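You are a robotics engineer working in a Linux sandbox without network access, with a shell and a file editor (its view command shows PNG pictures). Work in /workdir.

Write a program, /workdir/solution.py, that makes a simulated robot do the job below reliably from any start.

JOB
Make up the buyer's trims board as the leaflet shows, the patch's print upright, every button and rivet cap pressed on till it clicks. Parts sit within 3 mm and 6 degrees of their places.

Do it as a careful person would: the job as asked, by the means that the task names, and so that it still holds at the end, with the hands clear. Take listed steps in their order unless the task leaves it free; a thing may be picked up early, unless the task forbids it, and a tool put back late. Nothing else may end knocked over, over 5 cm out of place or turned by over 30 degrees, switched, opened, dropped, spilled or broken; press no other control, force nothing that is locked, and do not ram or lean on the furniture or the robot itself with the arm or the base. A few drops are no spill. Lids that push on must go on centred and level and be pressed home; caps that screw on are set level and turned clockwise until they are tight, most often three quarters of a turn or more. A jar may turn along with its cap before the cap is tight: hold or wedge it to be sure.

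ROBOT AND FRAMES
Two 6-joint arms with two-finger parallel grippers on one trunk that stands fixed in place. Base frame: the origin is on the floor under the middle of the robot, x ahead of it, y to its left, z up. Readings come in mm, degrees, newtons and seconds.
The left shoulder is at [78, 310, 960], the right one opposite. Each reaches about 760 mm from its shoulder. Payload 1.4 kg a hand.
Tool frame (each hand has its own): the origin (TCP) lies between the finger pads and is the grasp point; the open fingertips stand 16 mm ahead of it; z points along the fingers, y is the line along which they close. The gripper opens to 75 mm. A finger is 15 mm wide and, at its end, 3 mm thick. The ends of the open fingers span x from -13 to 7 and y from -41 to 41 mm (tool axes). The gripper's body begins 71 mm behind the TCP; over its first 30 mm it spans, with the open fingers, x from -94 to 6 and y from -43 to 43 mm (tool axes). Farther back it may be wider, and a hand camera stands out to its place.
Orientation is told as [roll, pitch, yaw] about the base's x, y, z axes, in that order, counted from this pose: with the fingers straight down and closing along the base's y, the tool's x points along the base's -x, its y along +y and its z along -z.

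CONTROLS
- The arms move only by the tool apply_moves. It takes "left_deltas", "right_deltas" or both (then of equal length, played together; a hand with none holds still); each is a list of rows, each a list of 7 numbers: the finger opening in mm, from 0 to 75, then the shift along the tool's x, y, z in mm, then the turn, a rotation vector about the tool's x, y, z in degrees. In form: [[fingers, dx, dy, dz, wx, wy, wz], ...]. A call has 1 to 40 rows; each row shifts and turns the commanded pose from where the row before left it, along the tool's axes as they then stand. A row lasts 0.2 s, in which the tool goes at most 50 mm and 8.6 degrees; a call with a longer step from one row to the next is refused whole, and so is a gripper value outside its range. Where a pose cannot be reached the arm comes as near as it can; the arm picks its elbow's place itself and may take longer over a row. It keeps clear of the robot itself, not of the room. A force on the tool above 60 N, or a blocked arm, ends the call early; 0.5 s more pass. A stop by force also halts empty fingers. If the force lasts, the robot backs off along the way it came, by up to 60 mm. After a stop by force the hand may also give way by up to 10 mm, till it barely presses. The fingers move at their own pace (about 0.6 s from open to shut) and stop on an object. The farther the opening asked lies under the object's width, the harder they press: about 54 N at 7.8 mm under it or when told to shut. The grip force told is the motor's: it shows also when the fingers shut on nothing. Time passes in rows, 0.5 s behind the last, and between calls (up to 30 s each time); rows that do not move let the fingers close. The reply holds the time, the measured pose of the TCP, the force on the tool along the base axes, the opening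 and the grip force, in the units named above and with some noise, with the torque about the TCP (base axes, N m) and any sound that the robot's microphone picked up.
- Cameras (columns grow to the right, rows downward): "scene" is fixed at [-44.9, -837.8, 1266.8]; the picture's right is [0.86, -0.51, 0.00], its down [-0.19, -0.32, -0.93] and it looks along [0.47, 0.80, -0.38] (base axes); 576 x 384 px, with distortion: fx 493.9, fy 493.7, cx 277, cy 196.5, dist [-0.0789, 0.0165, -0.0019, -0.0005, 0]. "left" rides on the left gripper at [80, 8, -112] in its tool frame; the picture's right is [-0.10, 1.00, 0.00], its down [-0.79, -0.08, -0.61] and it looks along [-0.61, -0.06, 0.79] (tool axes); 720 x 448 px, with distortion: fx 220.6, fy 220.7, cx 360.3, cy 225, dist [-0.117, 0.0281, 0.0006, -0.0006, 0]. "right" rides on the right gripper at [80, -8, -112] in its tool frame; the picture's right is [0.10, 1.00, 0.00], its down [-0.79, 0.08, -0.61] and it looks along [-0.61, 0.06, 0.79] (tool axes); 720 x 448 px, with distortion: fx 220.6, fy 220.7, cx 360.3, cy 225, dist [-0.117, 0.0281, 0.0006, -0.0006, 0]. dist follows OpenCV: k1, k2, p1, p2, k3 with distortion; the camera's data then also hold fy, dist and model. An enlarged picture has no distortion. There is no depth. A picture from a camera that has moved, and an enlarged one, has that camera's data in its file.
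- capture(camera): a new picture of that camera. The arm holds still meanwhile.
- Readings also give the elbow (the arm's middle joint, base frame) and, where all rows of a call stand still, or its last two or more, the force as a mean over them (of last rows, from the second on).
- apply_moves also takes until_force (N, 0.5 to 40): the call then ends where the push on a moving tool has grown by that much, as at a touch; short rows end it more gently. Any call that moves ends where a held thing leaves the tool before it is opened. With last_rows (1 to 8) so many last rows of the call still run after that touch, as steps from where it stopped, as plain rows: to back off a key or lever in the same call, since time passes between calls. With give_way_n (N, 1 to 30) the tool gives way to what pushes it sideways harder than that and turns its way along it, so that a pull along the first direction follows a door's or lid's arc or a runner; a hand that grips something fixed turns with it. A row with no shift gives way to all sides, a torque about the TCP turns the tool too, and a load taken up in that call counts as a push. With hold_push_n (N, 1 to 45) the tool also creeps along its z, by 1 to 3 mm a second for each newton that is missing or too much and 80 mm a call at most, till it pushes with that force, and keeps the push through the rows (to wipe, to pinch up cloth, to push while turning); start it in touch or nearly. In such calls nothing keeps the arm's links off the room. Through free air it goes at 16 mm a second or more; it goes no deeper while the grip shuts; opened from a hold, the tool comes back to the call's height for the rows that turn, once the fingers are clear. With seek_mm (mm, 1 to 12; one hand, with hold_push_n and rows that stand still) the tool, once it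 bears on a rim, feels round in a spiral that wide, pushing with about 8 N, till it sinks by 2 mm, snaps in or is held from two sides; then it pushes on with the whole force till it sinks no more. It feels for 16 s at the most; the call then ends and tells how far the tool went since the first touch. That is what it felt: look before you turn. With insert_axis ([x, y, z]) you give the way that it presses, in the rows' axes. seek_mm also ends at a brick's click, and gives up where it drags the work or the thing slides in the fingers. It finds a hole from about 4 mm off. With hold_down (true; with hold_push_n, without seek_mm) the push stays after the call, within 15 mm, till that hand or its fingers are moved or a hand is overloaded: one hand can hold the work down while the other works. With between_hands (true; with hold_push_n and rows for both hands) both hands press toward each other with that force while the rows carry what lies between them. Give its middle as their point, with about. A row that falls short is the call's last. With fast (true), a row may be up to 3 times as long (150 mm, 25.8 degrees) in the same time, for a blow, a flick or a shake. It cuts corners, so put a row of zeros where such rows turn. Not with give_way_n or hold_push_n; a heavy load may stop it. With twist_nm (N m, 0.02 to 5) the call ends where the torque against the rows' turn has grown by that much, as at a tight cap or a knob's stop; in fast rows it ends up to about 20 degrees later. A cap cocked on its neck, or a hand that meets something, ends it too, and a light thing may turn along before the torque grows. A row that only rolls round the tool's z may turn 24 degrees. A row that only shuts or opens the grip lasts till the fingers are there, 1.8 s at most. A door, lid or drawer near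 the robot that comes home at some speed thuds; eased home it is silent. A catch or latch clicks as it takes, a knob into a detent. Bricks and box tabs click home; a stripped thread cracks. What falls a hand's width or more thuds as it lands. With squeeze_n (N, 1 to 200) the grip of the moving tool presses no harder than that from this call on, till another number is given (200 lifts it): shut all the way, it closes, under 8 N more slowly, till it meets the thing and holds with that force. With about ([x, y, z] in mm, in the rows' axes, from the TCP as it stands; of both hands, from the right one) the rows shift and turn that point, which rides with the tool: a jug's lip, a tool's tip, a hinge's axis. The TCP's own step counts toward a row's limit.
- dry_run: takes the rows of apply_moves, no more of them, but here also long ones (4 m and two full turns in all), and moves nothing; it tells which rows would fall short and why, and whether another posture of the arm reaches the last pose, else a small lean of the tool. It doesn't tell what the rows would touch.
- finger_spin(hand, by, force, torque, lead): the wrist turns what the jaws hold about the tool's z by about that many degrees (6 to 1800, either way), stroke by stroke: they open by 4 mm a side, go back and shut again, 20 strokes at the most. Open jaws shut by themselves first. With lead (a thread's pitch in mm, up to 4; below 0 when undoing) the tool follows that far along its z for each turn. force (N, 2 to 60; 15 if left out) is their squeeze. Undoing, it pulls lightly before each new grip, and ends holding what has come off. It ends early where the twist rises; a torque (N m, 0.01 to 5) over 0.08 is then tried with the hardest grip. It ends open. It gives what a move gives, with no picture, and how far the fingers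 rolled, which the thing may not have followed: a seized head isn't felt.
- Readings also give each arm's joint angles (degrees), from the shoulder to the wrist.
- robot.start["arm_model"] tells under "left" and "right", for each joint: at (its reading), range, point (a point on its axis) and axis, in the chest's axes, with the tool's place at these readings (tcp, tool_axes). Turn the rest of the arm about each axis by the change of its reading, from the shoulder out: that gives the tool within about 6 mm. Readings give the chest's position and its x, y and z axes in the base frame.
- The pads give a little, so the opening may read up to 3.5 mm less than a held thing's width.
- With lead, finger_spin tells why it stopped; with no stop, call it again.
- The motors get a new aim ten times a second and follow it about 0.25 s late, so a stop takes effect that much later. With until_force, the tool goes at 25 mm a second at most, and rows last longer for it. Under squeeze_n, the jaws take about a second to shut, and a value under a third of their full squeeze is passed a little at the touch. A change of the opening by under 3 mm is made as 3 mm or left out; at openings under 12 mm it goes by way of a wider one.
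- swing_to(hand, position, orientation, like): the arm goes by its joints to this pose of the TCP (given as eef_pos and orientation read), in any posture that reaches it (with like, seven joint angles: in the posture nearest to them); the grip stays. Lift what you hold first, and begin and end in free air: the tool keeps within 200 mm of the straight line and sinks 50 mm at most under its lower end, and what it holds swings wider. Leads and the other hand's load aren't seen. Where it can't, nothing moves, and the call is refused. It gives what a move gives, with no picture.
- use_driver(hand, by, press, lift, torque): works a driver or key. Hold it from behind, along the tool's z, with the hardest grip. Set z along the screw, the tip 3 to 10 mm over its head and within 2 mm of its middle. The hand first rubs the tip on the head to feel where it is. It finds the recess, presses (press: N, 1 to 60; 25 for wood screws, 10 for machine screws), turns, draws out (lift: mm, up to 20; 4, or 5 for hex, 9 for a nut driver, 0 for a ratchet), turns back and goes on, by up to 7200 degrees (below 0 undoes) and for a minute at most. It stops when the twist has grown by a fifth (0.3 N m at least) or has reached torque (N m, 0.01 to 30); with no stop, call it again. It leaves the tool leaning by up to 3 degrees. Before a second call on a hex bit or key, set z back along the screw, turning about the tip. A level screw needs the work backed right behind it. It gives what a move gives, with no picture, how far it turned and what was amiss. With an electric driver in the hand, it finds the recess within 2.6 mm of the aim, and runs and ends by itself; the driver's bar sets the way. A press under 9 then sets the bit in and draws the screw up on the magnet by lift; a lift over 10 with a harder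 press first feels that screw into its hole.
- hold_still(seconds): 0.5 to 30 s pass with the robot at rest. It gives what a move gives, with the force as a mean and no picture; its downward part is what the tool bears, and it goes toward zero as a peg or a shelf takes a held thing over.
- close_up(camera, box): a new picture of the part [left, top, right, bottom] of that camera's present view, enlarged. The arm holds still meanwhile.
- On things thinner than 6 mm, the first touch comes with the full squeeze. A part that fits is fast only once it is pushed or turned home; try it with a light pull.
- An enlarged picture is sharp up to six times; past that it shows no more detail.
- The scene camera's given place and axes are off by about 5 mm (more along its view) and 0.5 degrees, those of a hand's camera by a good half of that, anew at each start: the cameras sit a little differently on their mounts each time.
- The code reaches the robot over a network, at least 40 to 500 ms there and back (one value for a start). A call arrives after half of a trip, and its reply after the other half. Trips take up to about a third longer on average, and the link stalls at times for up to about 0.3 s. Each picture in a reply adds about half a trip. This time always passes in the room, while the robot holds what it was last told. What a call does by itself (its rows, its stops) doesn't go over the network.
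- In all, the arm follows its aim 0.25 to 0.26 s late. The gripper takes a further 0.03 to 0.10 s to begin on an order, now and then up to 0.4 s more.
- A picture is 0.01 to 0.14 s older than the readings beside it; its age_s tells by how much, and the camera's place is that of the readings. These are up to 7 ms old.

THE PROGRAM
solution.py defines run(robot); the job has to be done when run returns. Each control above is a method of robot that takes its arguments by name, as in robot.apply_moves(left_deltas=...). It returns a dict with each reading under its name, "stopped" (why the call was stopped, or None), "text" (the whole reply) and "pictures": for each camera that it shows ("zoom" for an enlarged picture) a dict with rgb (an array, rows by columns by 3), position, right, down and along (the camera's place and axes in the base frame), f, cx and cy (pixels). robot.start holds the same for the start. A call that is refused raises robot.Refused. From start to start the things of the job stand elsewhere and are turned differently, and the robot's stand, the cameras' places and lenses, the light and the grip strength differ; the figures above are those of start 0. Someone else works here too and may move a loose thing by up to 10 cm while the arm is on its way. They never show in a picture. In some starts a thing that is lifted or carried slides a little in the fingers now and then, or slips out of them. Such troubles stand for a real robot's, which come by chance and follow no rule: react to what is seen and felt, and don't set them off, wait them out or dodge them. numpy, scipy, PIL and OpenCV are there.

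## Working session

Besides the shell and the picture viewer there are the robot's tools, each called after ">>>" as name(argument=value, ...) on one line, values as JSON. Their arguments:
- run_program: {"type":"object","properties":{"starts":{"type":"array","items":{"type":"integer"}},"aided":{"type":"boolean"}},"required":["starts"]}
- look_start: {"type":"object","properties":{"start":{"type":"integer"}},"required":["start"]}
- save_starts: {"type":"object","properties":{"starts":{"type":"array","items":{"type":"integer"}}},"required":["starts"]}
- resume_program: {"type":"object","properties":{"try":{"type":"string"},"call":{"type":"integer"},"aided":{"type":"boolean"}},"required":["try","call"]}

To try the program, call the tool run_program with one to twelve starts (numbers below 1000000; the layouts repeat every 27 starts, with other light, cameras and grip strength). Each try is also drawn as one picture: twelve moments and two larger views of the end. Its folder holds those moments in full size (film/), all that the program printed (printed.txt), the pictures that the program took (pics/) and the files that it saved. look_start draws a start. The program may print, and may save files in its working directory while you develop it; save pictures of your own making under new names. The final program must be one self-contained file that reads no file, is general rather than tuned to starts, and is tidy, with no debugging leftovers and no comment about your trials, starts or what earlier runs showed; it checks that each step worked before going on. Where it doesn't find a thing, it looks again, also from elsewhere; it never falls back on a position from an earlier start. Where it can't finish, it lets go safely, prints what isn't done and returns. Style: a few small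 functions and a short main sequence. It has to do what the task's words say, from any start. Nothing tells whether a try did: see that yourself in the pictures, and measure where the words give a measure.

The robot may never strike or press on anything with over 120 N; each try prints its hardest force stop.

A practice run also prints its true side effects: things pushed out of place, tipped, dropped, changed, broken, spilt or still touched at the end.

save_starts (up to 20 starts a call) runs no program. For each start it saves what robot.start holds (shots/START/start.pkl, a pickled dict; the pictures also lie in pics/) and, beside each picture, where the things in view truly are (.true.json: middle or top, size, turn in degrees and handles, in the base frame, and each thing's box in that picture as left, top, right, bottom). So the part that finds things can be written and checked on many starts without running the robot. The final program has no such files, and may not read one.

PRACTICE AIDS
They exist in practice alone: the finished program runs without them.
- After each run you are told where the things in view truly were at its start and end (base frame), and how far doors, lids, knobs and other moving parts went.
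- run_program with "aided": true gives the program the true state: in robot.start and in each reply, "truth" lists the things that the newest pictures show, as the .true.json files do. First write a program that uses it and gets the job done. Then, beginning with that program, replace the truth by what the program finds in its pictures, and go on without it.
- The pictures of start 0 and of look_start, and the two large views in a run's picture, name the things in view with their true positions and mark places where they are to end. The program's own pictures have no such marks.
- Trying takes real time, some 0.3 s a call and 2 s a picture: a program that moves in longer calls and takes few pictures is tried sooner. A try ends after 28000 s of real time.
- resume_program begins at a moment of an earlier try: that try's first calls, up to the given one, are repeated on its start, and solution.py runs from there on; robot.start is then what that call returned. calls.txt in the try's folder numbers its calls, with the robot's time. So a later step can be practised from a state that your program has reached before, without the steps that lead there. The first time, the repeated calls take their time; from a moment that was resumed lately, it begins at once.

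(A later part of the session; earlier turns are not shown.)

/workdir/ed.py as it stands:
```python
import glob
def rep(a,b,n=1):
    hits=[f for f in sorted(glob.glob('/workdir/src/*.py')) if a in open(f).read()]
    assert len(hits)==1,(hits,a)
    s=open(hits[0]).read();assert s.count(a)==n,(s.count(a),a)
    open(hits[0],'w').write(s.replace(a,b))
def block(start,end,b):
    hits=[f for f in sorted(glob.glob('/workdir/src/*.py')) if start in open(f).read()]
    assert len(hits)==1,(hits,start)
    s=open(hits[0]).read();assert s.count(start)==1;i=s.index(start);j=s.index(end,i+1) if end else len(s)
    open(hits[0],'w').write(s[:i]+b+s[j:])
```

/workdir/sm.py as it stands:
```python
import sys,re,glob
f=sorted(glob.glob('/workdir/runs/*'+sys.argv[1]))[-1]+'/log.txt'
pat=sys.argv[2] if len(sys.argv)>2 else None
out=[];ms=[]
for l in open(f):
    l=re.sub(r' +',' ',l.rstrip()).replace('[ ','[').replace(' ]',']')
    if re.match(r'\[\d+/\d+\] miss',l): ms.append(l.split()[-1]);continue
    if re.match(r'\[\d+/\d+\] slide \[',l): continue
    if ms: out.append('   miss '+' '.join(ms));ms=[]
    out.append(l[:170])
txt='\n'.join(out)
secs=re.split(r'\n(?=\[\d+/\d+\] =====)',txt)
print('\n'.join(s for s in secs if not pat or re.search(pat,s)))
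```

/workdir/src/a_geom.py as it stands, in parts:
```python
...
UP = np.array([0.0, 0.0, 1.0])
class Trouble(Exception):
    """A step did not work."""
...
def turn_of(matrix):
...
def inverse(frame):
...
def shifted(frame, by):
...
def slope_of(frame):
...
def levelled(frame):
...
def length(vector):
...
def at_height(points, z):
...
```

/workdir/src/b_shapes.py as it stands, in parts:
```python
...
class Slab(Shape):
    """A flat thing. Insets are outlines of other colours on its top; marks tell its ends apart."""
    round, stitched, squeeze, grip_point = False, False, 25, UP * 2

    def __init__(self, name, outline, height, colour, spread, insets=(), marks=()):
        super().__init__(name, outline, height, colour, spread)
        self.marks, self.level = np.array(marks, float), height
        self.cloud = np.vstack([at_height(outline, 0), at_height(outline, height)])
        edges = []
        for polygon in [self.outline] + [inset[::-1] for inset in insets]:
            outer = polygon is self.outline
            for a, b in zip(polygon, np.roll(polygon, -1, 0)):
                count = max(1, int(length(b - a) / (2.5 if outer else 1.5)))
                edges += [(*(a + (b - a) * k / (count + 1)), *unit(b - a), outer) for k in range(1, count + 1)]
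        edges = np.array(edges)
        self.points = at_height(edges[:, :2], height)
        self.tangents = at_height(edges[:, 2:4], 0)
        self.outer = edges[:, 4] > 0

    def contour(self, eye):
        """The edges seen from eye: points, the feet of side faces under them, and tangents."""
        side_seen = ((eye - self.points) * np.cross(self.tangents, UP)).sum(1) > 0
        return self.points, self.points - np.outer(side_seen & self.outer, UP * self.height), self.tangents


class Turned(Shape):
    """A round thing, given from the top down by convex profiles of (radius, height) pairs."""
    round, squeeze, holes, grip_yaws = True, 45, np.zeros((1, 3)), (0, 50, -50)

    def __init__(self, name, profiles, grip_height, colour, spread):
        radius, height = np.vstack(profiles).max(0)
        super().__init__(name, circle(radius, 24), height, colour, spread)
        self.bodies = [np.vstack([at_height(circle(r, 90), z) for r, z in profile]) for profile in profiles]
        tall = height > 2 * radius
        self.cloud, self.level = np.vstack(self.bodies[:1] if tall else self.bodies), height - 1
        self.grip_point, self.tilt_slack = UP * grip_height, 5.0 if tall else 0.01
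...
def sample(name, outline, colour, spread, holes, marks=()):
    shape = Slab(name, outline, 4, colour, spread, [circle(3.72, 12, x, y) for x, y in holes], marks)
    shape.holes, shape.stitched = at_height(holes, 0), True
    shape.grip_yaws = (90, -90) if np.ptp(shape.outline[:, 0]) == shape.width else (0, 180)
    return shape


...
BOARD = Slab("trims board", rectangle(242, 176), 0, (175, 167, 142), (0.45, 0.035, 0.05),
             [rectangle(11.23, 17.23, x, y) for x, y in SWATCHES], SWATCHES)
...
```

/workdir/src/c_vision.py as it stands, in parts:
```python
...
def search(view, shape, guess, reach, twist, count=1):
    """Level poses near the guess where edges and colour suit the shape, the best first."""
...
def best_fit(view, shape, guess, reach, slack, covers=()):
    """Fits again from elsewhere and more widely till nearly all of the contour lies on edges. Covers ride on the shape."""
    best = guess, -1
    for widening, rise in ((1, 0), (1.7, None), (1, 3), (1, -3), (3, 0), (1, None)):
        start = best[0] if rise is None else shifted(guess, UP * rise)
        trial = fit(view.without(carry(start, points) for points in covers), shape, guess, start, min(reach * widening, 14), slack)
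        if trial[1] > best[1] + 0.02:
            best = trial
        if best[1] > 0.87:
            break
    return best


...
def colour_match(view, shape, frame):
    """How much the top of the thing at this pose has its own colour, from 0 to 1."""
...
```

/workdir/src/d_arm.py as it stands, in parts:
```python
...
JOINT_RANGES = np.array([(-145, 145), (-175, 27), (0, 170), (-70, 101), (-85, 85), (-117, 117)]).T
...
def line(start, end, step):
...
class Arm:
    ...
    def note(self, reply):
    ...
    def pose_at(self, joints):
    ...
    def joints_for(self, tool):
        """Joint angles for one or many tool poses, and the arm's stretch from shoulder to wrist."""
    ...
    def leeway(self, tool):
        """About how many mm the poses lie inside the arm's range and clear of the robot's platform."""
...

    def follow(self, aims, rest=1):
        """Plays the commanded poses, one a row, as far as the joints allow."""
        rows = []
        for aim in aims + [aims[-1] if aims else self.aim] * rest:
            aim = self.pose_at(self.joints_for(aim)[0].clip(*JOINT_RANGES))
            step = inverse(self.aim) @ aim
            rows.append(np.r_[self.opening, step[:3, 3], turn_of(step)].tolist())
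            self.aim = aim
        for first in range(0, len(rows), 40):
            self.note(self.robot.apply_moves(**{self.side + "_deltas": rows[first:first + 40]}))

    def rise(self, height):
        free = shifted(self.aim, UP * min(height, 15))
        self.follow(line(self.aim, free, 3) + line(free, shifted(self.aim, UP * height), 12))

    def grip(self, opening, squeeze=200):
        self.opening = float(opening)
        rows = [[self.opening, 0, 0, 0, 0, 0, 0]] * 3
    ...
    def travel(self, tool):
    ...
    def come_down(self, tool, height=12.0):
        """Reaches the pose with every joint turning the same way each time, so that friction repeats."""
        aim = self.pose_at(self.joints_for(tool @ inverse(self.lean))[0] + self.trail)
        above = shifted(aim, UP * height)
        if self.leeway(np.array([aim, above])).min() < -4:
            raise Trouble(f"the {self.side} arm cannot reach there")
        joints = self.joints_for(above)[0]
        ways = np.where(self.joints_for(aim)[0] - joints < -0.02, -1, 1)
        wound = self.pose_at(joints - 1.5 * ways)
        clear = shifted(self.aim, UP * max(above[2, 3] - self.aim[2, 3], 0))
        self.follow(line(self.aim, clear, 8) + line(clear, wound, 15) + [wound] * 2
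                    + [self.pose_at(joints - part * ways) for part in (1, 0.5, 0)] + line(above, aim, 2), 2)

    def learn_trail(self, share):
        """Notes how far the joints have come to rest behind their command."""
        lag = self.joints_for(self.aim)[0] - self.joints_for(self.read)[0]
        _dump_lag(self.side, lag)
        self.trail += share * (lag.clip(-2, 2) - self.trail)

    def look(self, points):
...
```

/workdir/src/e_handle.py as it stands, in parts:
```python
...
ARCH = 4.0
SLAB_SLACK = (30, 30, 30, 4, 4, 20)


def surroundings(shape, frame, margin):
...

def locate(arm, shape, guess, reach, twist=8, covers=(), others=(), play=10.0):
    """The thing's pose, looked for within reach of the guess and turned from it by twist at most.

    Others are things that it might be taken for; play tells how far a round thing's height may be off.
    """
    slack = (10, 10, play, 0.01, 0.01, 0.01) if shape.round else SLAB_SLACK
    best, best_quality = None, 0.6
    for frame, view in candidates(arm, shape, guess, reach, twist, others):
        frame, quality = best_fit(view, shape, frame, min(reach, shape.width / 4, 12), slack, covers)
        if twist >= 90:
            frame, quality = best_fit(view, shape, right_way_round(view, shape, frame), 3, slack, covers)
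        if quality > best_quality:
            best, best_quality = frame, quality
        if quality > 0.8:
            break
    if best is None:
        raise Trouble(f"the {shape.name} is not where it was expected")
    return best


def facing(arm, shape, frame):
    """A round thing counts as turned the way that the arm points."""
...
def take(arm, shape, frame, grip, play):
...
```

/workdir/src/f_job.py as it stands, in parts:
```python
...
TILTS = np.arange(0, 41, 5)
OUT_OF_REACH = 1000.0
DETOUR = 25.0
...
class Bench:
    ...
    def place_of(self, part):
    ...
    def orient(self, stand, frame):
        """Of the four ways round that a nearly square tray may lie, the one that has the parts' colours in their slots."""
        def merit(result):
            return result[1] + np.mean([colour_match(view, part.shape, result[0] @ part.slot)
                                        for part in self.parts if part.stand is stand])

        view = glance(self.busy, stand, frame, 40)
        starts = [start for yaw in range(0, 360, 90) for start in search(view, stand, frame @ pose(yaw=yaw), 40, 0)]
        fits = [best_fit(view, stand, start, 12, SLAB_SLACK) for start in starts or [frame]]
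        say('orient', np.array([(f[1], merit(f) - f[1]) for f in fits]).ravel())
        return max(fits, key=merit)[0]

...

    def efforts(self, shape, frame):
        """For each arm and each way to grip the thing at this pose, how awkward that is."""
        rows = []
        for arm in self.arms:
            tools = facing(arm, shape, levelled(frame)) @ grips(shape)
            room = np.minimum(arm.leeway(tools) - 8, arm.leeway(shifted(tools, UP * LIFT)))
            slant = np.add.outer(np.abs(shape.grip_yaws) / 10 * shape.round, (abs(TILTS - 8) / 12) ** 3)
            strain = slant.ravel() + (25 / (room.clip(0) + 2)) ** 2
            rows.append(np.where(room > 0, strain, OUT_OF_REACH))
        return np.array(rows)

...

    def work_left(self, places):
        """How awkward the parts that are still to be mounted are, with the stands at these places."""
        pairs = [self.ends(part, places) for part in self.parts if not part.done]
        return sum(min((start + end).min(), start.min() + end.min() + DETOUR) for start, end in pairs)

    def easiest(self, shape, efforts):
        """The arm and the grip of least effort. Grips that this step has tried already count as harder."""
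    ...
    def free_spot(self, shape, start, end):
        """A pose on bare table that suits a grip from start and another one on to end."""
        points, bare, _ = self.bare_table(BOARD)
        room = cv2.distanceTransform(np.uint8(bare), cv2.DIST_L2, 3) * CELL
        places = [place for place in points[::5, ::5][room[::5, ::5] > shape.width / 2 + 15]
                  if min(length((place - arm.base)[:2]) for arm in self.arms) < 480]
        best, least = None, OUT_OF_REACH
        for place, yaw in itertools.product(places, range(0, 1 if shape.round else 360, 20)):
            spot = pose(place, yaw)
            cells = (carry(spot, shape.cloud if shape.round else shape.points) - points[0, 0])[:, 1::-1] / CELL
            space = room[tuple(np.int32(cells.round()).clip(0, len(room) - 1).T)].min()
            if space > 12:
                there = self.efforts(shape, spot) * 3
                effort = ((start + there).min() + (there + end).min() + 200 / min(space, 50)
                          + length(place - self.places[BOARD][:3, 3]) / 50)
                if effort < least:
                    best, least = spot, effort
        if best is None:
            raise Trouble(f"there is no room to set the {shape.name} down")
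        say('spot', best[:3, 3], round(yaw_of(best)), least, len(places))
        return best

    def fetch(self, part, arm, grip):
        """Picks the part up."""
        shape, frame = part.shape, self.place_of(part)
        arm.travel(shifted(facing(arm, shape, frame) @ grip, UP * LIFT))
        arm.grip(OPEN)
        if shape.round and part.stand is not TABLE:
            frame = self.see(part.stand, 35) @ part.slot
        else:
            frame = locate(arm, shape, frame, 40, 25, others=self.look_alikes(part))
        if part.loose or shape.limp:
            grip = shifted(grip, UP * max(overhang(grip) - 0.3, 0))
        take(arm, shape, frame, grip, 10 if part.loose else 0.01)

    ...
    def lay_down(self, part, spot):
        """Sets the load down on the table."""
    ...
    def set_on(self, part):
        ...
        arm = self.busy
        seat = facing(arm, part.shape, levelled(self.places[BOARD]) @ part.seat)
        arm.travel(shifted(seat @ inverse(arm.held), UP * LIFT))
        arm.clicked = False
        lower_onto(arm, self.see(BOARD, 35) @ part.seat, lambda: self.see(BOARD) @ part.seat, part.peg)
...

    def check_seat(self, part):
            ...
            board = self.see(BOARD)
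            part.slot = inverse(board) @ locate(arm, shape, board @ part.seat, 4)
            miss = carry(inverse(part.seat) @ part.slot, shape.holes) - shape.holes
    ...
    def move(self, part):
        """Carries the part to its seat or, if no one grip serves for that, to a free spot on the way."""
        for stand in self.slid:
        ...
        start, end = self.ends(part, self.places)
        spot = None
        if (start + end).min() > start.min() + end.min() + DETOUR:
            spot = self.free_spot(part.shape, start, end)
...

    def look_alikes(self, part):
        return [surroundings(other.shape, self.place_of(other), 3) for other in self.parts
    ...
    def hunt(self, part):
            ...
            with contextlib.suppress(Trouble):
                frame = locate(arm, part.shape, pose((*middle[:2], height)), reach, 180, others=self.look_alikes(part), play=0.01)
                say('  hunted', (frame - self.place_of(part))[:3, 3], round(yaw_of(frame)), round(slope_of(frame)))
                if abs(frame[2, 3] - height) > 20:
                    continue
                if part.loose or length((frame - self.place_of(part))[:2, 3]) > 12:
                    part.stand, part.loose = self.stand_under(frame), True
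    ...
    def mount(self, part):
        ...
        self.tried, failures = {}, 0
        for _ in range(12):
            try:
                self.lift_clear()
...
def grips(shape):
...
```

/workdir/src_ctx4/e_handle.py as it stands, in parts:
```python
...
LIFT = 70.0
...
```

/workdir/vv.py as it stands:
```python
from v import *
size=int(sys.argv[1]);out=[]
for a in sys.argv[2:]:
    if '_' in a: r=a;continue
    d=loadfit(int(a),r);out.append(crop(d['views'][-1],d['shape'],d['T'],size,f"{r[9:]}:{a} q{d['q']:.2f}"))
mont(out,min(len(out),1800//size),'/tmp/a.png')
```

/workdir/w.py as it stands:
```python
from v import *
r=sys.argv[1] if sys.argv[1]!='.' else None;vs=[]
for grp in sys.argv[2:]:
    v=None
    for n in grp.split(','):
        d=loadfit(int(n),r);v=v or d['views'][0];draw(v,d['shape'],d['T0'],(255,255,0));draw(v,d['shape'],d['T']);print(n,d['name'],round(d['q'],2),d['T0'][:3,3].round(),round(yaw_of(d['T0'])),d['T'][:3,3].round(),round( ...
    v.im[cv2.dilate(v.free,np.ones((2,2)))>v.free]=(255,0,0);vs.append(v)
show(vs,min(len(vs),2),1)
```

View /tmp/a.png

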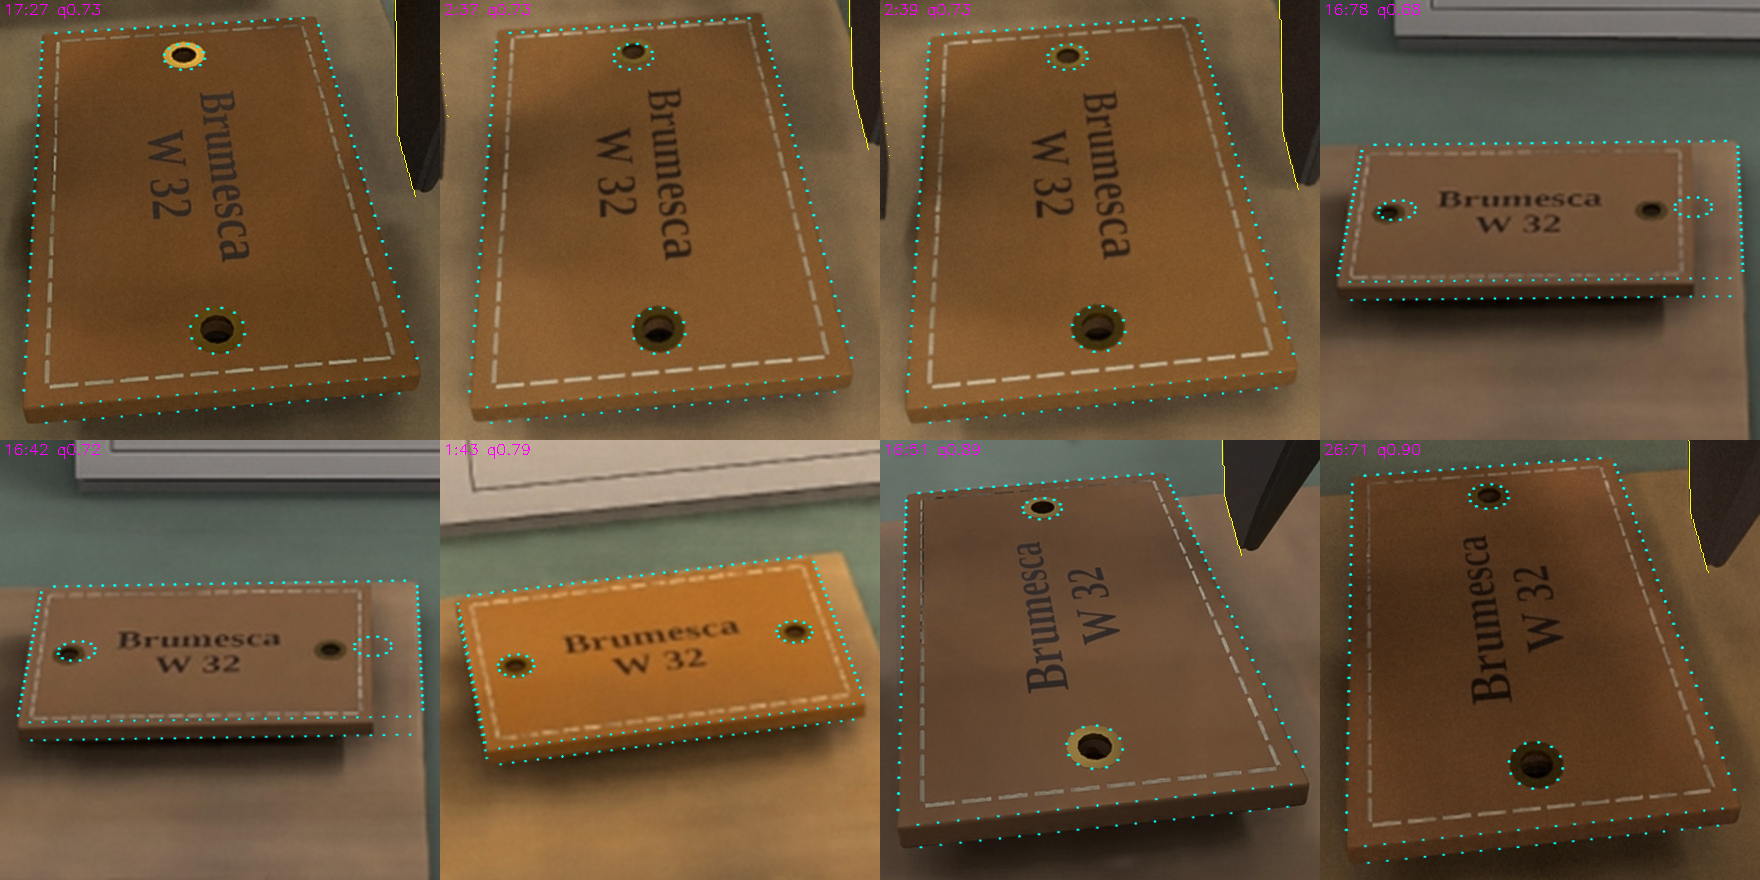

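```bash
cd /workdir && for r in runs/03[457]_*; do python3 sm.py ${r#runs/} '===== pocket' | python3 -c "
import sys,re
o='${r#runs/}';first=False
for l in sys.stdin:
    if ' spot ' in l: o+=' | spot'
    m=re.search(r'grip (.)\w+ yaw (\S+) tilt (\d+)',l)
    if m: o+=' | %s%s/%s'%m.groups();first=True
    m=re.search(r'gripped .* (\S+)$',l)
    if m: o+=' w'+m.group(1)
    m=re.search(r'held q(\S+) \[.*\] \[(\S+)',l)
    if m and first: o+=' q%s r%s'%m.groups();first=False
    if 'TROUBLE' in l: o+=' !'+('left' if 'left the' in l else l.split()[-1])
    if ' seat ' in l: o+=' seat'
print(o[:330])
"; done; for s in 14 22 11 26 21; do python3 sm.py 037_start$s 'pocket|board' | grep -vE "calib|survey|tones|trouble\)|TEXT|pinch" | head -34 | cut -c1-110 | awk -v s=$s '{print}' > /tmp/p$s.txt; done; cat /tmp/p14.txt
```

```text
034_start12
034_start19 | l90/10 w55.1 q0.60 r2.9 seat
034_start7
034_start9 | spot | l90/10 w55.1 | l-90/10 w54.3 q0.91 r0.7 seat
035_start1
035_start10
035_start11
035_start13
035_start15 | l90/10 !expected | l90/10 w55.2 q0.86 r-4.7 seat
035_start16
035_start17 | l90/10 w55.2 q0.93 r-2.8 seat
035_start2
035_start20
035_start5
035_start6
035_start8 | l90/10 w54.8 q0.93 r-2.9 seat
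037_start1
037_start11 | l90/15 w55.2 q0.89 r0.7 !expected
037_start13
037_start14
037_start16
037_start20 | spot | l90/10 w54.9 | r-90/5 w54.9 q0.95 r4. !left seat
037_start21 | l90/5 w54.3 q0.93 r-2.8 !fingers !fingers | spot | l90/10 w54.3 q0.86 r-4.2 seat
037_start22
037_start24 | spot | l90/5 w54.7 | l-90/20 !left | l-90/20 w55.0 !left | spot | r90/20 w54.5 q0.79 r-32.4 !should | spot | r90/20 !left | l-90/20 !left | r90/20 w54.5 q0.47 r-30.3 !fingers | spot | l-90/20 !left | r90/25 w55.2 q0.45 r-28.1 !fingers | spot | l-90/20 w55.3 !left | spot | r90/20 w55.2 q0.90 r-3.4 !fingers | spot
037_start25 | l90/0 w54.4 q0.87 r-2.7 seat
037_start26 | l90/0 w55.4 q0.37 r-3.1 !fingers !fingers | spot | l90/0 w55.1 q0.98 r-3.6 !left | spot | l90/0 w54.5 q0.59 r4.7 seat
037_start5
[8/55] ===== pocket [22. -24.]
[8/55] ===== work trims board 1234
[11/63] way [-120. -20. 0.]
[11/63] grip right yaw 300 tilt 25 9.0
   miss 5.04 0.97 1.52 0.76
[17/77] gripped [-0.31 1.3 0.07] 2.5
[26/95] slid [-120.1 -15.08 -0.] [-1.42 -0.53 0.11] 90 [4.7 1.2 5.8]
[29/107] spot [393.32 195.91 752.94] -20 16.1027951608245 156
[29/107] grip left yaw 90 tilt 15 4.5
   miss 3.89 0.77 0.82
[33/123] gripped [-2.37 0.17 -1.88] 54.8
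[33/136] grip left yaw -90 tilt 15 1.3
   miss 1.82 0.35 1.63 1.56 1.79 1.58
[45/156] TROUBLE the left arm stopped in row 3 (left hand): the held thing left the tool; the commanded pose i
[50/172] hunted [2.78 -4.93 -8.85] -21 0
[50/172] grip left yaw -90 tilt 20 3.0
   miss 2.35 0.24 1.32 1.5 1.74 1.61 1.6
[65/194] gripped [1.08 0.22 -0.25] 54.4
[69/200] held q0.95 [-0. -4.9 -0.74] [-8. 0.1 0.1] 54.4
[69/200] TROUBLE the left arm cannot reach there
[71/208] spot [297.14 -20.65 748.27] 0 19.043798678328532 170
[76/226] hunted [-13.96 5.36 -3.42] 4 1
[76/226] grip left yaw -90 tilt 20 2.9
   miss 2.74
[81/237] TROUBLE the pocket is not where it was expected
[88/250] hunted [-0.09 0.19 -0.09] 4 1
[88/250] grip left yaw -90 tilt 20 2.8
   miss 1.72
[93/261] TROUBLE the pocket is not where it was expected
[100/274] hunted [0.2 -0.01 -0.19] 4 1
[100/274] grip left yaw -90 tilt 20 2.8
   miss 1.74 0.24 1.45 1.69 1.57 1.72 1.71
[115/298] gripped [3.44 -1.26 0.02] 54.9
[117/303] held q0.98 [0.16 -1.78 -0.96] [-4.5 0.8 0.] 54.9
```

```bash
cd /workdir && cat > pk.py <<'E'
import sys,re,glob
name=sys.argv[1]
for r in [r for a in sys.argv[2:] for r in sorted(glob.glob(f'runs/{a}*'))]:
  o=r[5:];first=on=False
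  for l in open(r+'/log.txt'):
    l=re.sub(r' +',' ',l).replace('[ ','[')
    if '=====' in l and '= work' not in l: on=bool(re.search(name,l))
    if not on: continue
    if ' spot ' in l: o+=' | spot'
    if ' way ' in l: o+=' | slide'
    m=re.search(r'grip (.)\w+ yaw (\S+) tilt (\d+)',l)
    if m: o+=' | %s%s/%s'%m.groups();first=True
    m=re.search(r'gripped .* (\S+)$',l)
    if m: o+=' w'+m.group(1)
    m=re.search(r'\[(\d+)/.*held q(\S+) \[.*?\] \[?(\S+)',l)
    if m: o+=' #%s q%s r%s'%m.groups() if first else ' q%s'%m.group(2)[1:];first=False
    if 'TROUBLE' in l: o+=' !'+('left' if 'left the' in l else l.split()[-1])
    if ' seat ' in l: o+=' seat'
    if ' lowered ' in l: o+='v'
  print(o[:330])
E
python3 pk.py pocket 034 035 037
```

```text
034_start12 | slide | r120/20 w2.6 | l90/30 w54.8 #31 q0.81 r-1.9 q.84v q.84v q.83v seat
034_start19 | l90/10 w55.1 #13 q0.60 r2.9 q.66v seat
034_start7 | slide | l75/15 w2.8 | l90/10 w54.6 #36 q0.54 r4.4 q.62v seat
034_start9 | spot | l90/10 w55.1 | l-90/10 w54.3 #21 q0.91 r0.7 q.95v seat
035_start1 | slide | l165/10 w2.6 | l90/10 w54.6 #25 q0.95 r-2.9 q.96v q.94v q.92v seat
035_start10 | slide | r135/25 w2.8 | l90/15 w54.7 #35 q0.93 r-0.2 q.95v seat
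035_start11
035_start13 | slide | l60/15 w2.8 | l90/10 w55.0 #37 q0.95 r-3.4 q.98v seat
035_start15 | l90/10 !expected | l90/10 w55.2 #28 q0.86 r-4.7 q.97v q.97v q.95v seat
035_start16 | slide | l330/10 w2.4 | l90/10 w55.2 #30 q0.95 r-2.9 q.97v seat
035_start17 | l90/10 w55.2 #13 q0.93 r-2.8 q.95v q.00v seat
035_start2 | slide | l150/10 w2.3 | l90/10 w54.7 #28 q0.93 r-3.2 q.91v seat
035_start20
035_start5
035_start6 | slide | l180/20 w2.4 | l90/10 w55.0 #35 q0.97 r-2.9 q.93v seat
035_start8 | l90/10 w54.8 #13 q0.93 r-2.9 q.95v seat
037_start1 | slide | l120/10 w2.6 | l90/10 w55.2 #28 q0.90 r-5.3 q.97v seat
037_start11 | l90/15 w55.2 #14 q0.89 r0.7 q.83v q.81v !expected | slide | spot | r-90/10 w55.3 | l90/10 w55.0 #52 q0.90 r-2.3 q.95v seat
037_start13 | slide | l30/15 w2.5 | l90/5 w55.0 #31 q0.95 r-3.2 q.97v seat
037_start14 | slide | r300/25 w2.5 | spot | l90/15 w54.8 | l-90/15 !left | l-90/20 w54.4 #69 q0.95 r-8. !there | spot | l-90/20 !expected | l-90/20 !expected | l-90/20 w54.9 #117 q0.98 r-4.5 q.50v q.64v q.59v q.95v !pins | spot | r-90/30 w55.0 #161 q0.40 r19. !fingers | spot | r-90/25 w54.8 #185 q0.31 r15.2 !fingers | spot | r-9
037_start16 | slide | l330/10 w2.4 | l90/10 w54.3 #29 q0.88 r1.8 q.91v seat
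037_start20 | spot | l90/10 w54.9 | r-90/5 w54.9 #21 q0.95 r4. !left q.76 q.90v seat
037_start21 | l90/5 w54.3 #13 q0.93 r-2.8 q.00v q.63v q.42 !fingers q.48 !fingers | spot | l90/10 w54.3 #40 q0.86 r-4.2 q.93v seat
037_start22 | slide | l255/10 w2.9 | spot | l90/10 w54.5 | l-90/5 w55.2 #43 q1.00 r-0.9 !left q.98 q.98v seat
037_start24 | spot | l90/5 w54.7 | l-90/20 !left | l-90/20 w55.0 !left | spot | r90/20 w54.5 #60 q0.79 r-32.4 !should | spot | r90/20 !left | l-90/20 !left | r90/20 w54.5 #116 q0.47 r-30.3 !fingers | spot | l-90/20 !left | r90/25 w55.2 #146 q0.45 r-28.1 !fingers | spot | l-90/20 w55.3 !left | spot | r90/20 w55.2 #179 q0.90 r-3.4
037_start25 | l90/0 w54.4 #13 q0.87 r-2.7 q.91v seat
037_start26 | l90/0 w55.4 #23 q0.37 r-3.1 !fingers q.37 !fingers | spot | l90/0 w55.1 #41 q0.98 r-3.6 !left | spot | l90/0 w54.5 #58 q0.59 r4.7 q.54v seat
037_start5 | slide | l45/15 w2.7 | l90/10 w55.0 #30 q0.97 r-3.2 q.00v q.91v seat
```

```bash
cd /workdir && for s in 21 26 11; do python3 sm.py 037_start$s '= pocket' | grep -vE "calib|survey|tones|trouble\)|TEXT|pinch" | head -16 | cut -c1-110;done; python3 vv.py 440 037_start21 18 21 25 037_start26 23 25 58 037_start11 18 21
```

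```text
[7/54] ===== pocket [22. -24.]
[7/54] grip left yaw 90 tilt 5 0.5
   miss 2.21 0.12 0.33
[11/70] gripped [-0.19 -0.03 0.1] 54.3
[13/75] held q0.93 [-0.26 -0.01 1.47] [-2.8 -0.7 -0.] 54.3
   miss 2.07 1.09
[17/82] held q1.00 [0.05 -0.07 0.37] [2.4 0.1 0.1] 54.3
[17/82] lowered [0.9 -0.08 8.47 0.9 -0.04 8.34] 6.4
   miss 1.74 0.63
[21/89] held q0.63 [0. 0.68 -0.06] [7.6 1.3 0.9] 54.3
[21/89] lowered [-1.27 0.74 9.91 -1.29 1.5 8.94] 4.7
   miss 1.97 0.44
[25/96] held q0.42 [0.39 0.8 0.79] [9.5 1.7 2.2] 54.3
[25/96] TROUBLE the pocket does not sit well in the fingers
[28/104] held q0.48 [-1.03 1.03 1.3] [-1.1 -2.5 -2.7] 54.3
[28/104] TROUBLE the pocket does not sit well in the fingers
[17/62] ===== pocket [22. -24.]
[17/62] grip left yaw 90 tilt 0 1.7
   miss 2.85 0.83 0.69
[21/78] gripped [-0.57 1.33 -0.03] 55.4
[23/83] held q0.37 [-2.61 5.2 0.1] [-3.1 22.7 0.1] 53.1
[23/83] TROUBLE the pocket does not sit well in the fingers
[26/91] held q0.37 [-2.11 0.26 2.78] [2.6 1.5 -0.6] 53.1
[26/91] TROUBLE the pocket does not sit well in the fingers
[28/99] spot [292.93 -47.91 731.87] 180 12.172270471723966 89
[33/119] hunted [-1.02 20.13 -3.73] 179 0
[33/119] grip left yaw 90 tilt 0 1.6
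   miss 1.41 0.11 1.08 1.2
[38/141] gripped [-1.03 -0.52 0.59] 55.1
[41/146] held q0.98 [-0.01 2.41 0.29] [-3.6 0.3 0.] 55.1
   miss 2.64 0.71
[43/151] TROUBLE the left arm stopped in row 21 (left hand): the held thing left the tool; the commanded pose 
[7/54] ===== pocket [22. -24.]
[7/54] grip left yaw 90 tilt 15 0.9
   miss 3.48 1.05 1.09 0.78
[12/78] gripped [-1.96 0.23 -1.56] 55.2
[14/83] held q0.89 [3.41 0.5 7.3] [0.7 -1.3 -0.2] 55.2
   miss 2.95 1.14
[18/90] held q0.83 [0.2 0.29 -0.11] [1.5 0.9 0.6] 55.2
[18/90] lowered [-0.59 0.42 13.81 -0.6 0.82 13.13] 11.5
   miss 1.54 1.2
[22/97] held q0.81 [-0.14 -0.09 0.19] [0.2 -0.1 -0.3] 55.2
[22/97] lowered [-0.54 0.24 12.55 -0.54 0.2 12.49] 11.7
[25/102] TROUBLE the pocket is not where it was expected
[31/113] hunted [-138.18 7.46 -12.39] -97 1
```

View /tmp/a.png

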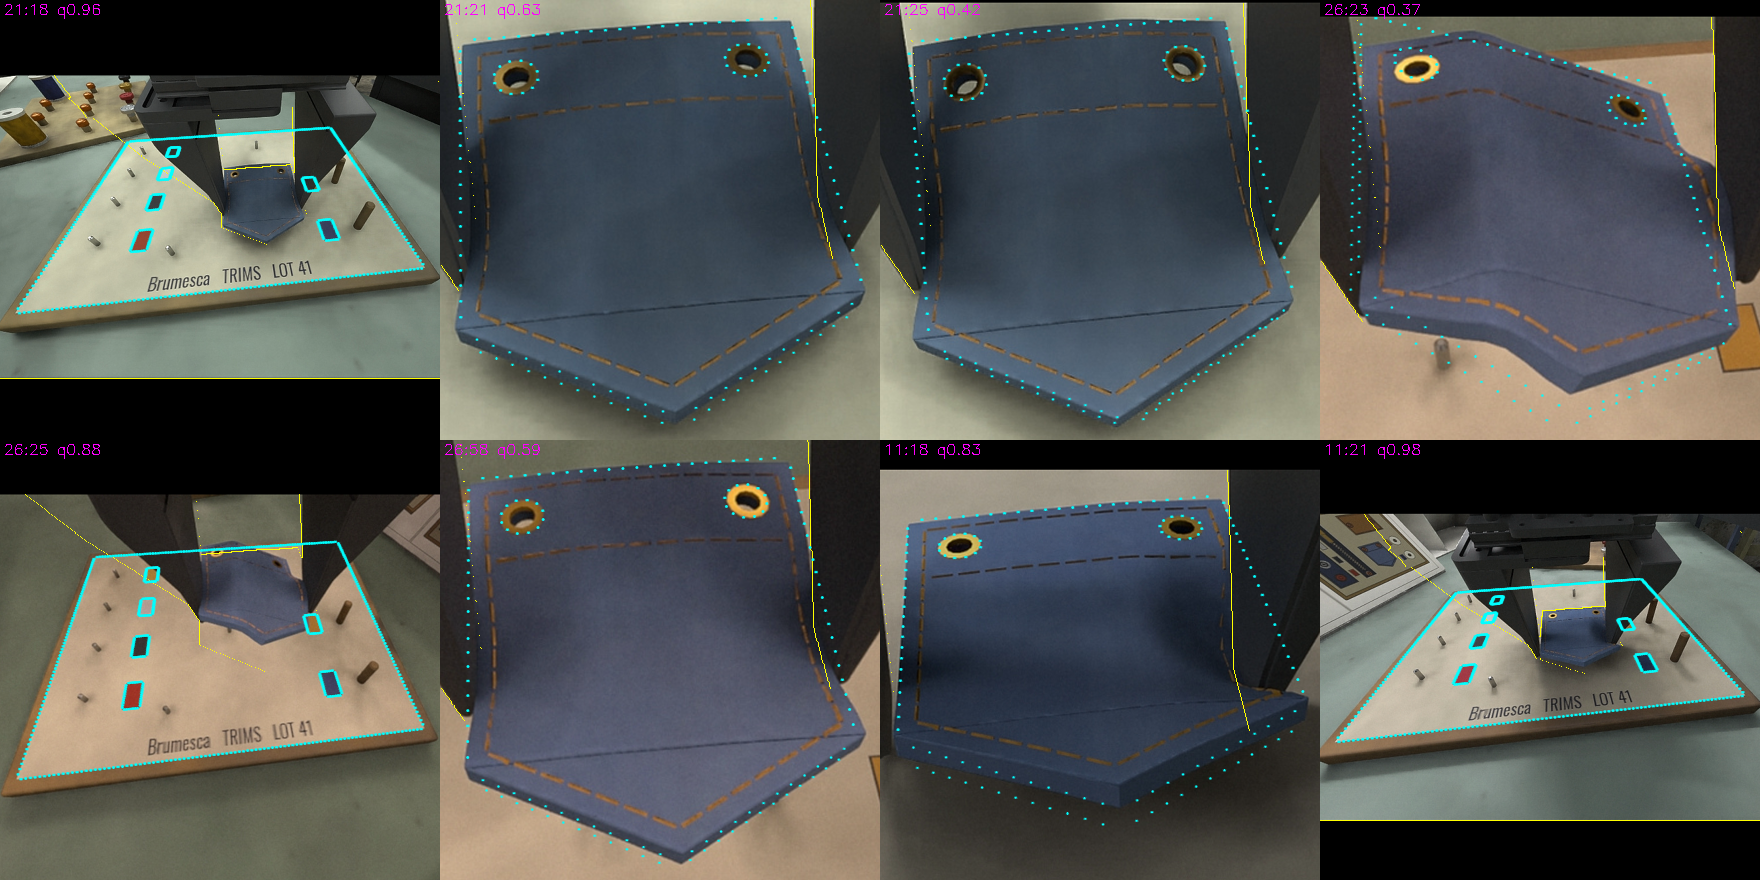

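```bash
cd /workdir && python3 - <<'E'
from ed import *
# vision checks
rep("((1, 0), (1.7, None), (1, 3), (1, -3), (3, 0), (1, None))","((1, 0), (1.7, None), (0.4, 0), (1, 3), (1, -3), (3, 0), (1, None))")
rep('''        if trial[1] > best[1] + 0.02:
''','''        plausible = abs(trial[0] - guess)[2, 3] < 1.5 * slack[2] + 5 and slope_of(inverse(guess) @ trial[0]) < 18
        if plausible and trial[1] > best[1] + 0.02 and colour_match(view, shape, trial[0]) >= shape.least_match:
''')
rep("    round, stitched, squeeze, grip_point = False, False, 25, UP * 2\n","    round, stitched, least_match, squeeze, grip_point = False, False, 0.0, 25, UP * 2\n")
rep("    round, squeeze, holes, grip_yaws = True, 45,","    round, least_match, squeeze, holes, grip_yaws = True, 0.12, 45,")
rep("shape.holes, shape.stitched = at_height(holes, 0), True","shape.holes, shape.stitched, shape.least_match = at_height(holes, 0), True, 0.33")
rep("others=(), play=10.0):","others=(), play=25.0):")
rep("play tells how far a round thing's height may be off","play tells how far its height may be off")
rep("else SLAB_SLACK","else (30, 30, max(play, 6), 4, 4, 20)")
rep("\nSLAB_SLACK = (30, 30, 30, 4, 4, 20)\n","\n")
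rep("12, SLAB_SLACK)","12, (30, 30, 25, 4, 4, 20))")
rep("locate(arm, shape, frame, 40, 25, others=self.look_alikes(part))","locate(arm, shape, frame, 40, 25, others=self.look_alikes(part), play=18)")
rep("take(arm, shape, frame, grip, 10 if part.loose else 0.01)","take(arm, shape, frame, grip, 6 if part.loose else 0.01)")
rep("locate(arm, shape, board @ part.seat, 4)","locate(arm, shape, board @ part.seat, 4, play=6)")
rep('''reach, 180, others=self.look_alikes(part), play=0.01)''','''reach, 180,
                               others=self.look_alikes(part), play=0.01 if part.shape.round else 12)''')
rep('''                if abs(frame[2, 3] - height) > 20:
                    continue
''','')
# arm
rep('''        self.trail += share * (lag.clip(-2, 2) - self.trail)
''','''        if abs(lag).max() > 4:
            raise Trouble(f"something is in the way of the {self.side} hand")
        self.trail += share * (lag.clip(-2, 2) - self.trail)
''')
block('''    def follow(self, aims, rest=1):''','''    def rise(''','''    def follow(self, aims, rest=1):
        """Plays the commanded poses, one a row, as far as the joints allow."""
        rows = []
        for goal in aims + [aims[-1] if aims else self.aim] * rest:
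            goal = self.pose_at(self.joints_for(goal)[0].clip(*JOINT_RANGES))
            for aim in line(self.aim, goal, 45) or [goal]:
                step = inverse(self.aim) @ aim
                rows.append(np.r_[self.opening, step[:3, 3], turn_of(step)].tolist())
                self.aim = aim
        for first in range(0, len(rows), 40):
            self.note(self.robot.apply_moves(**{self.side + "_deltas": rows[first:first + 40]}))

    def check_reach(self, *aims):
        if self.leeway(np.array(aims)).min() < -6:
            raise Trouble(f"the {self.side} arm cannot reach there")

''')
rep('''        if self.leeway(np.array([aim, above])).min() < -4:
            raise Trouble(f"the {self.side} arm cannot reach there")
''','''        self.check_reach(aim, above)
''')
rep('''        arm.travel(shifted(seat @ inverse(arm.held), UP * LIFT))
''','''        tool = seat @ inverse(arm.held)
        arm.check_reach(tool)
        arm.travel(shifted(tool, UP * LIFT))
''')
# planner
block('''    def efforts(self, shape, frame):''','''    def work_left(''','''    def efforts(self, shape, frame, lying=False):
        """For each arm and each way to grip the thing at this pose, how awkward that is.

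        Fingers that cannot reach below a flat thing hold it well only when they stand nearly upright.
        """
        shallow = shape.limp or lying and not shape.round
        leaning = (abs(TILTS - 6) / 5) ** 2 * (3 if lying else 1) if shallow else (abs(TILTS - 8) / 12) ** 3
        slant = np.add.outer(np.abs(shape.grip_yaws) / 10 * shape.round, leaning).ravel()
        rows = []
        for arm in self.arms:
            tools = facing(arm, shape, levelled(frame)) @ grips(shape)
            room = np.minimum(arm.leeway(tools) - 8, arm.leeway(shifted(tools, UP * LIFT)))
            rows.append(np.where(room > 0, slant + (25 / (room.clip(0) + 2)) ** 2, OUT_OF_REACH))
        return np.array(rows)

    def ends(self, part, places):
        return (self.efforts(part.shape, places[part.stand] @ part.slot, part.loose),
                self.efforts(part.shape, places[BOARD] @ part.seat))

''')
rep("there = self.efforts(shape, spot) * 3","there = self.efforts(shape, spot, True) * 3")
block('''        spot = None
        if (start + end)''','''    def look_alikes(''','''        if (start + end).min() <= start.min() + end.min() + DETOUR:
            return self.fetch(part, start + end)
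        spot = self.free_spot(part.shape, start, end)
        self.fetch(part, start + self.efforts(part.shape, spot) * 3)
        self.lay_down(part, spot)

''')
rep('''                there = self.efforts(shape, spot, True) * 3
                effort = ((start + there).min() + (there + end).min() + 200 / min(space, 50)
                          + length(place - self.places[BOARD][:3, 3]) / 50)
''','''                effort = ((start + 3 * self.efforts(shape, spot)).min() + (3 * self.efforts(shape, spot, True) + end).min()
                          + 200 / min(space, 50) + length(place - self.places[BOARD][:3, 3]) / 50)
''')
rep('''"""Carries the part to its seat or, if no one grip serves for that, to a free spot on the way."""''','''"""Picks the part up for its seat or, if no one grip serves for that, carries it to a free spot on the way."""''')
rep('''    def fetch(self, part, arm, grip):
        """Picks the part up."""
        shape, frame = part.shape, self.place_of(part)
''','''    def fetch(self, part, efforts):
        """Picks the part up with the easiest grip."""
        shape, frame = part.shape, self.place_of(part)
        arm, grip = self.easiest(shape, efforts)
''')
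rep("        for _ in range(12):\n            try:","        for _ in range(24):\n            try:")
E
sed -i 's/o.append(f(a+m)+.>.+f(m+e))/o.append(f(a+3*m)+">"+f(3*b.efforts(p.shape,sp,True)+e))/' plan1.py
(python3 plan1.py 0 3 9 10 12 13 14 | cut -c1-100 > /tmp/o1 & python3 plan1.py 18 20 22 23 24 7 11| cut -c1-100 > /tmp/o2; wait; cat /tmp/o1 /tmp/o2); grep -E "slid |way" runs/037_start22/log.txt
```

```text
 0 541/-95 <t[-200  -20]t20> L5 <s[-40   0]t10> L15 L10 L10 R30 L20 R25 R20 R20 R10 R15 R10 R15 R10 
 3 590/-93 <t[-180    0]t30> L10 <s[-40   0]t10> L35!29 L15 L10 R20 R15 R10 R10 R15 R10 R10 R10 R15 
 9 352/79 L5>L5 <s[-40   0]t10> L5 L10>L5 L5>L10 R0 R5 R0 R5 R0 R10 R5 R5 R10 R10 R15 R15 6
10 544/-105 <t[-120  -20]t25> L10 <s[-100    0]t15> L5>R5 L15 L15 R25 R20 R15 R15 R20 R10 R10 R10 R1
12 562/-97 <t[-160   60]t20> L10 <s[-60   0]t15> L0>R5 L15 L25 R20 R15 R10 R10 R15 R10 R10 R10 R10 R
13 502/-87 <t[-140  -40]t10> L5 L10>L5 L10 L20 R30 R25 R20 R20 R25 R10 R15 R10 R15 R15 R25 R10 6
14 543/89 <t[-100  -20]t25> L15>R10 <s[-120    0]t20> L10 L10>R5 L10>R5 R10 R10 R10 R10 R10 R15 R10 
18 427/13 <t[-60 -60]t10> L5>L5 L10>L5 L10>L5 L20>L5 R5 R5 R5 R5 R20 R10 R25 R30!22 R15 R20 R30 R25 
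20 450/13 L5>R5 L15 L15>R5 L10>L5 R10 R10 R10 R10 R15 R10 R20 R30 R20 R20 R30 R25 8
22 499/-5 <t[-100  -80]t10> L5>L5 L10>L5 L10>L5 L15>L5 R15 R10 R10 R10 R20 R15 R25 R30 R25 R25 R30 R
23 544/-95 <t[-200  -20]t15> L5 <s[-20   0]t10> L5 L10 L15 R35!25 L25 R30 R25 R25 R15 R15 R10 R25 R2
24 457/22 <t[-40 -40]t15> L5>R5 L10 L10>L5 L10>L5 R5 R10 R10 R10 R15 R15 R15 R25 R20 R20 R25 R25 7
 7 531/-95 <t[-180    0]t15> L5 <s[-80   0]t10> L10 L10 L10 R35!23 L30 R25 R25 R25 R15 R15 R10 R20 R
11 451/-176 L10 <s[-80   0]t15> L0 L10 L25 L25 L20 L35!24 L20 L20 L25 R15 R10 R25 R20 R15 R25 5
[9/63]   way [-120.  -80.    0.]
[26/101]   slid [-129.5   -84.87    0.  ] [ 0.15 -0.25 -0.45] -9 [5.6 0.3 5.8]
[289/950]   way [120.  80.   0.]
[304/984]   slid [123.66  88.07  -0.  ] [ 0.63 -0.6   0.23] -32 [-7.9  0.7  6.9]
```

```bash
cd /workdir && grep -A22 "put back" runs/037_start22/log.txt | cut -c1-120; for r in runs/037_start{1,5,11,13,16,26}; do echo $r; grep -E "slid |put back" $r/log.txt | cut -c1-110; done; python3 w.py 037_start22 295 300 304
```

```text
[287/940] ===== put back trims board [-129.5   -84.87    0.  ]
[289/950]   way [120.  80.   0.]
[289/950]   grip left yaw 255 tilt 10 0.5
[291/956]   miss [ 1.39 -0.89  0.58] 0.6
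[292/958]   miss [-0.6   0.97 -0.42] 0.66
[292/960]   gripped [-0.23  0.36  0.44] 11.0
[293/962]   slide [ 0.36 -0.48  0.5 ] [ 0.68  1.37 -0.  ] -9 [-5.  -0.9  6. ]
[294/964]   slide [ 0.69 -0.66  0.31] [12.47 12.57 -0.  ] -15 [-4.7  0.7  6.4]
[295/966]   slide [ 0.32 -0.39  0.51] [21.16 19.84 -0.  ] -18 [-6.8 -0.5  6.7]
[296/968]   slide [ 0.45 -0.42  0.56] [35.56 29.37 -0.  ] -23 [-3.8 -0.8  6.3]
[297/970]   slide [ 0.41 -0.55  0.54] [41.84 34.26 -0.  ] -25 [-5.3 -0.6  5.5]
[298/972]   slide [ 0.53 -0.38  0.32] [52.26 40.98 -0.  ] -25 [-5.3 -0.8  5.7]
[299/974]   slide [ 0.85 -0.54  0.1 ] [65.17 49.38 -0.  ] -26 [-6.9  0.2  7. ]
[300/976]   slide [ 0.24 -0.63  0.3 ] [79.24 58.81 -0.  ] -29 [-6.1  0.4  7.3]
[301/978]   slide [ 0.78 -0.46  0.61] [89.2  65.87 -0.  ] -30 [-5.6 -0.9  5.7]
[302/980]   slide [ 0.52 -0.62  0.36] [100.73  72.82  -0.  ] -31 [-5.5  0.3  5.9]
[303/982]   slide [ 0.55 -0.43  0.45] [113.58  80.72  -0.  ] -31 [-6.1 -1.3  5.8]
[304/984]   slide [ 0.63 -0.6   0.23] [123.66  88.07  -0.  ] -32 [-7.9  0.7  6.9]
[304/984]   slid [123.66  88.07  -0.  ] [ 0.63 -0.6   0.23] -32 [-7.9  0.7  6.9]
[305/990] TIME 2605 {'swing_to': 119, 'n_swing_to': 84, 'apply_moves': 2067, 'n_apply_moves': 583, 'close_up': 364, 'n_c
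runs/037_start1
[21/91]   slid [-79.23 -19.6    0.  ] [-0.59  1.59 -0.67] 162 [ 4.9 -1.7  8. ]
[46/165]   slid [-68.53   5.07  -0.  ] [-1.41 -2.75 -1.01] -84 [ 5.6 -0.6  4.1]
[245/770] ===== put back sample rest [-68.53   5.07   0.  ]
[255/802]   slid [58.5   4.38 -0.  ] [ 0.54 -1.79 -0.49] -83 [-7.2 -0.1  5.7]
[256/807] ===== put back trims board [-79.23 -19.6    0.  ]
[267/839]   slid [82.38 25.95 -0.  ] [ 0.08  0.16 -0.71] 161 [-5.5  1.7  4.8]
runs/037_start5
[23/94]   slid [-101.49  -44.79   -0.  ] [ 0.06 -0.22 -0.21] -77 [5.2 0.  6. ]
[239/766] ===== put back trims board [-101.49  -44.79    0.  ]
[253/804]   slid [106.63  45.91  -0.  ] [ 0.62 -0.06  0.11] -75 [-5.3  1.2  6.9]
runs/037_start11
[70/238]   slid [-83.99   3.08  -0.  ] [ 1.21 -1.63  1.01] -68 [ 7.3 -1.   3.6]
[310/968] ===== put back sample rest [-83.99   3.08   0.  ]
[323/1006]   slid [82.68 -2.16 -0.  ] [ 0.45 -2.15 -0.69] -69 [-10.7  -1.2   6.5]
runs/037_start13
[25/99]   slid [-143.72  -47.98    0.  ] [-1.56  2.5  -0.19] -91 [5.3 0.7 5.5]
[3526/4170] ===== put back trims board [-143.72  -47.98    0.  ]
[3544/4215]   slid [143.61  46.81  -0.  ] [-1.07  2.39 -0.18] -84 [-6.   0.1  6.5]
runs/037_start16
[23/94]   slid [-69.1 -65.3   0. ] [-0.9  -1.51 -0.83] -92 [1.1 5.7 7.3]
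[46/160]   slid [-77.54   2.63  -0.  ] [-1.68 -1.13 -0.05] -97 [4.8 0.2 4.1]
[1828/2186] ===== put back sample rest [-77.54   2.63   0.  ]
[1843/2225]   slid [86.61 -0.16 -0.  ] [1.68 0.36 0.71] -97 [-7.9  0.4  6.6]
[1844/2230] ===== put back trims board [-69.1 -65.3   0. ]
[1859/2271]   slid [68.29 65.06 -0.  ] [-0.18 -0.18 -0.22] -96 [-3.2  0.   5.2]
runs/037_start26
[117/350]   slid [-59.44 -59.7    0.  ] [ 0.16 -0.16 -0.38] -11 [2.6 1.2 7.8]
[353/1110] ===== put back trims board [-59.44 -59.7    0.  ]
[365/1144]   slid [61.68 67.77 -0.  ] [ 0.44 -0.24 -0.39] -11 [-3.4 -1.2  5.1]
295 trims board 0.91 [396.  78. 754.] -15 [396.  78. 754.] -18 0.1
300 trims board 0.93 [454. 117. 754.] -26 [454. 117. 754.] -29 0.1
304 trims board 0.91 [499. 146. 754.] -31 [498. 146. 754.] -32 0.1
```

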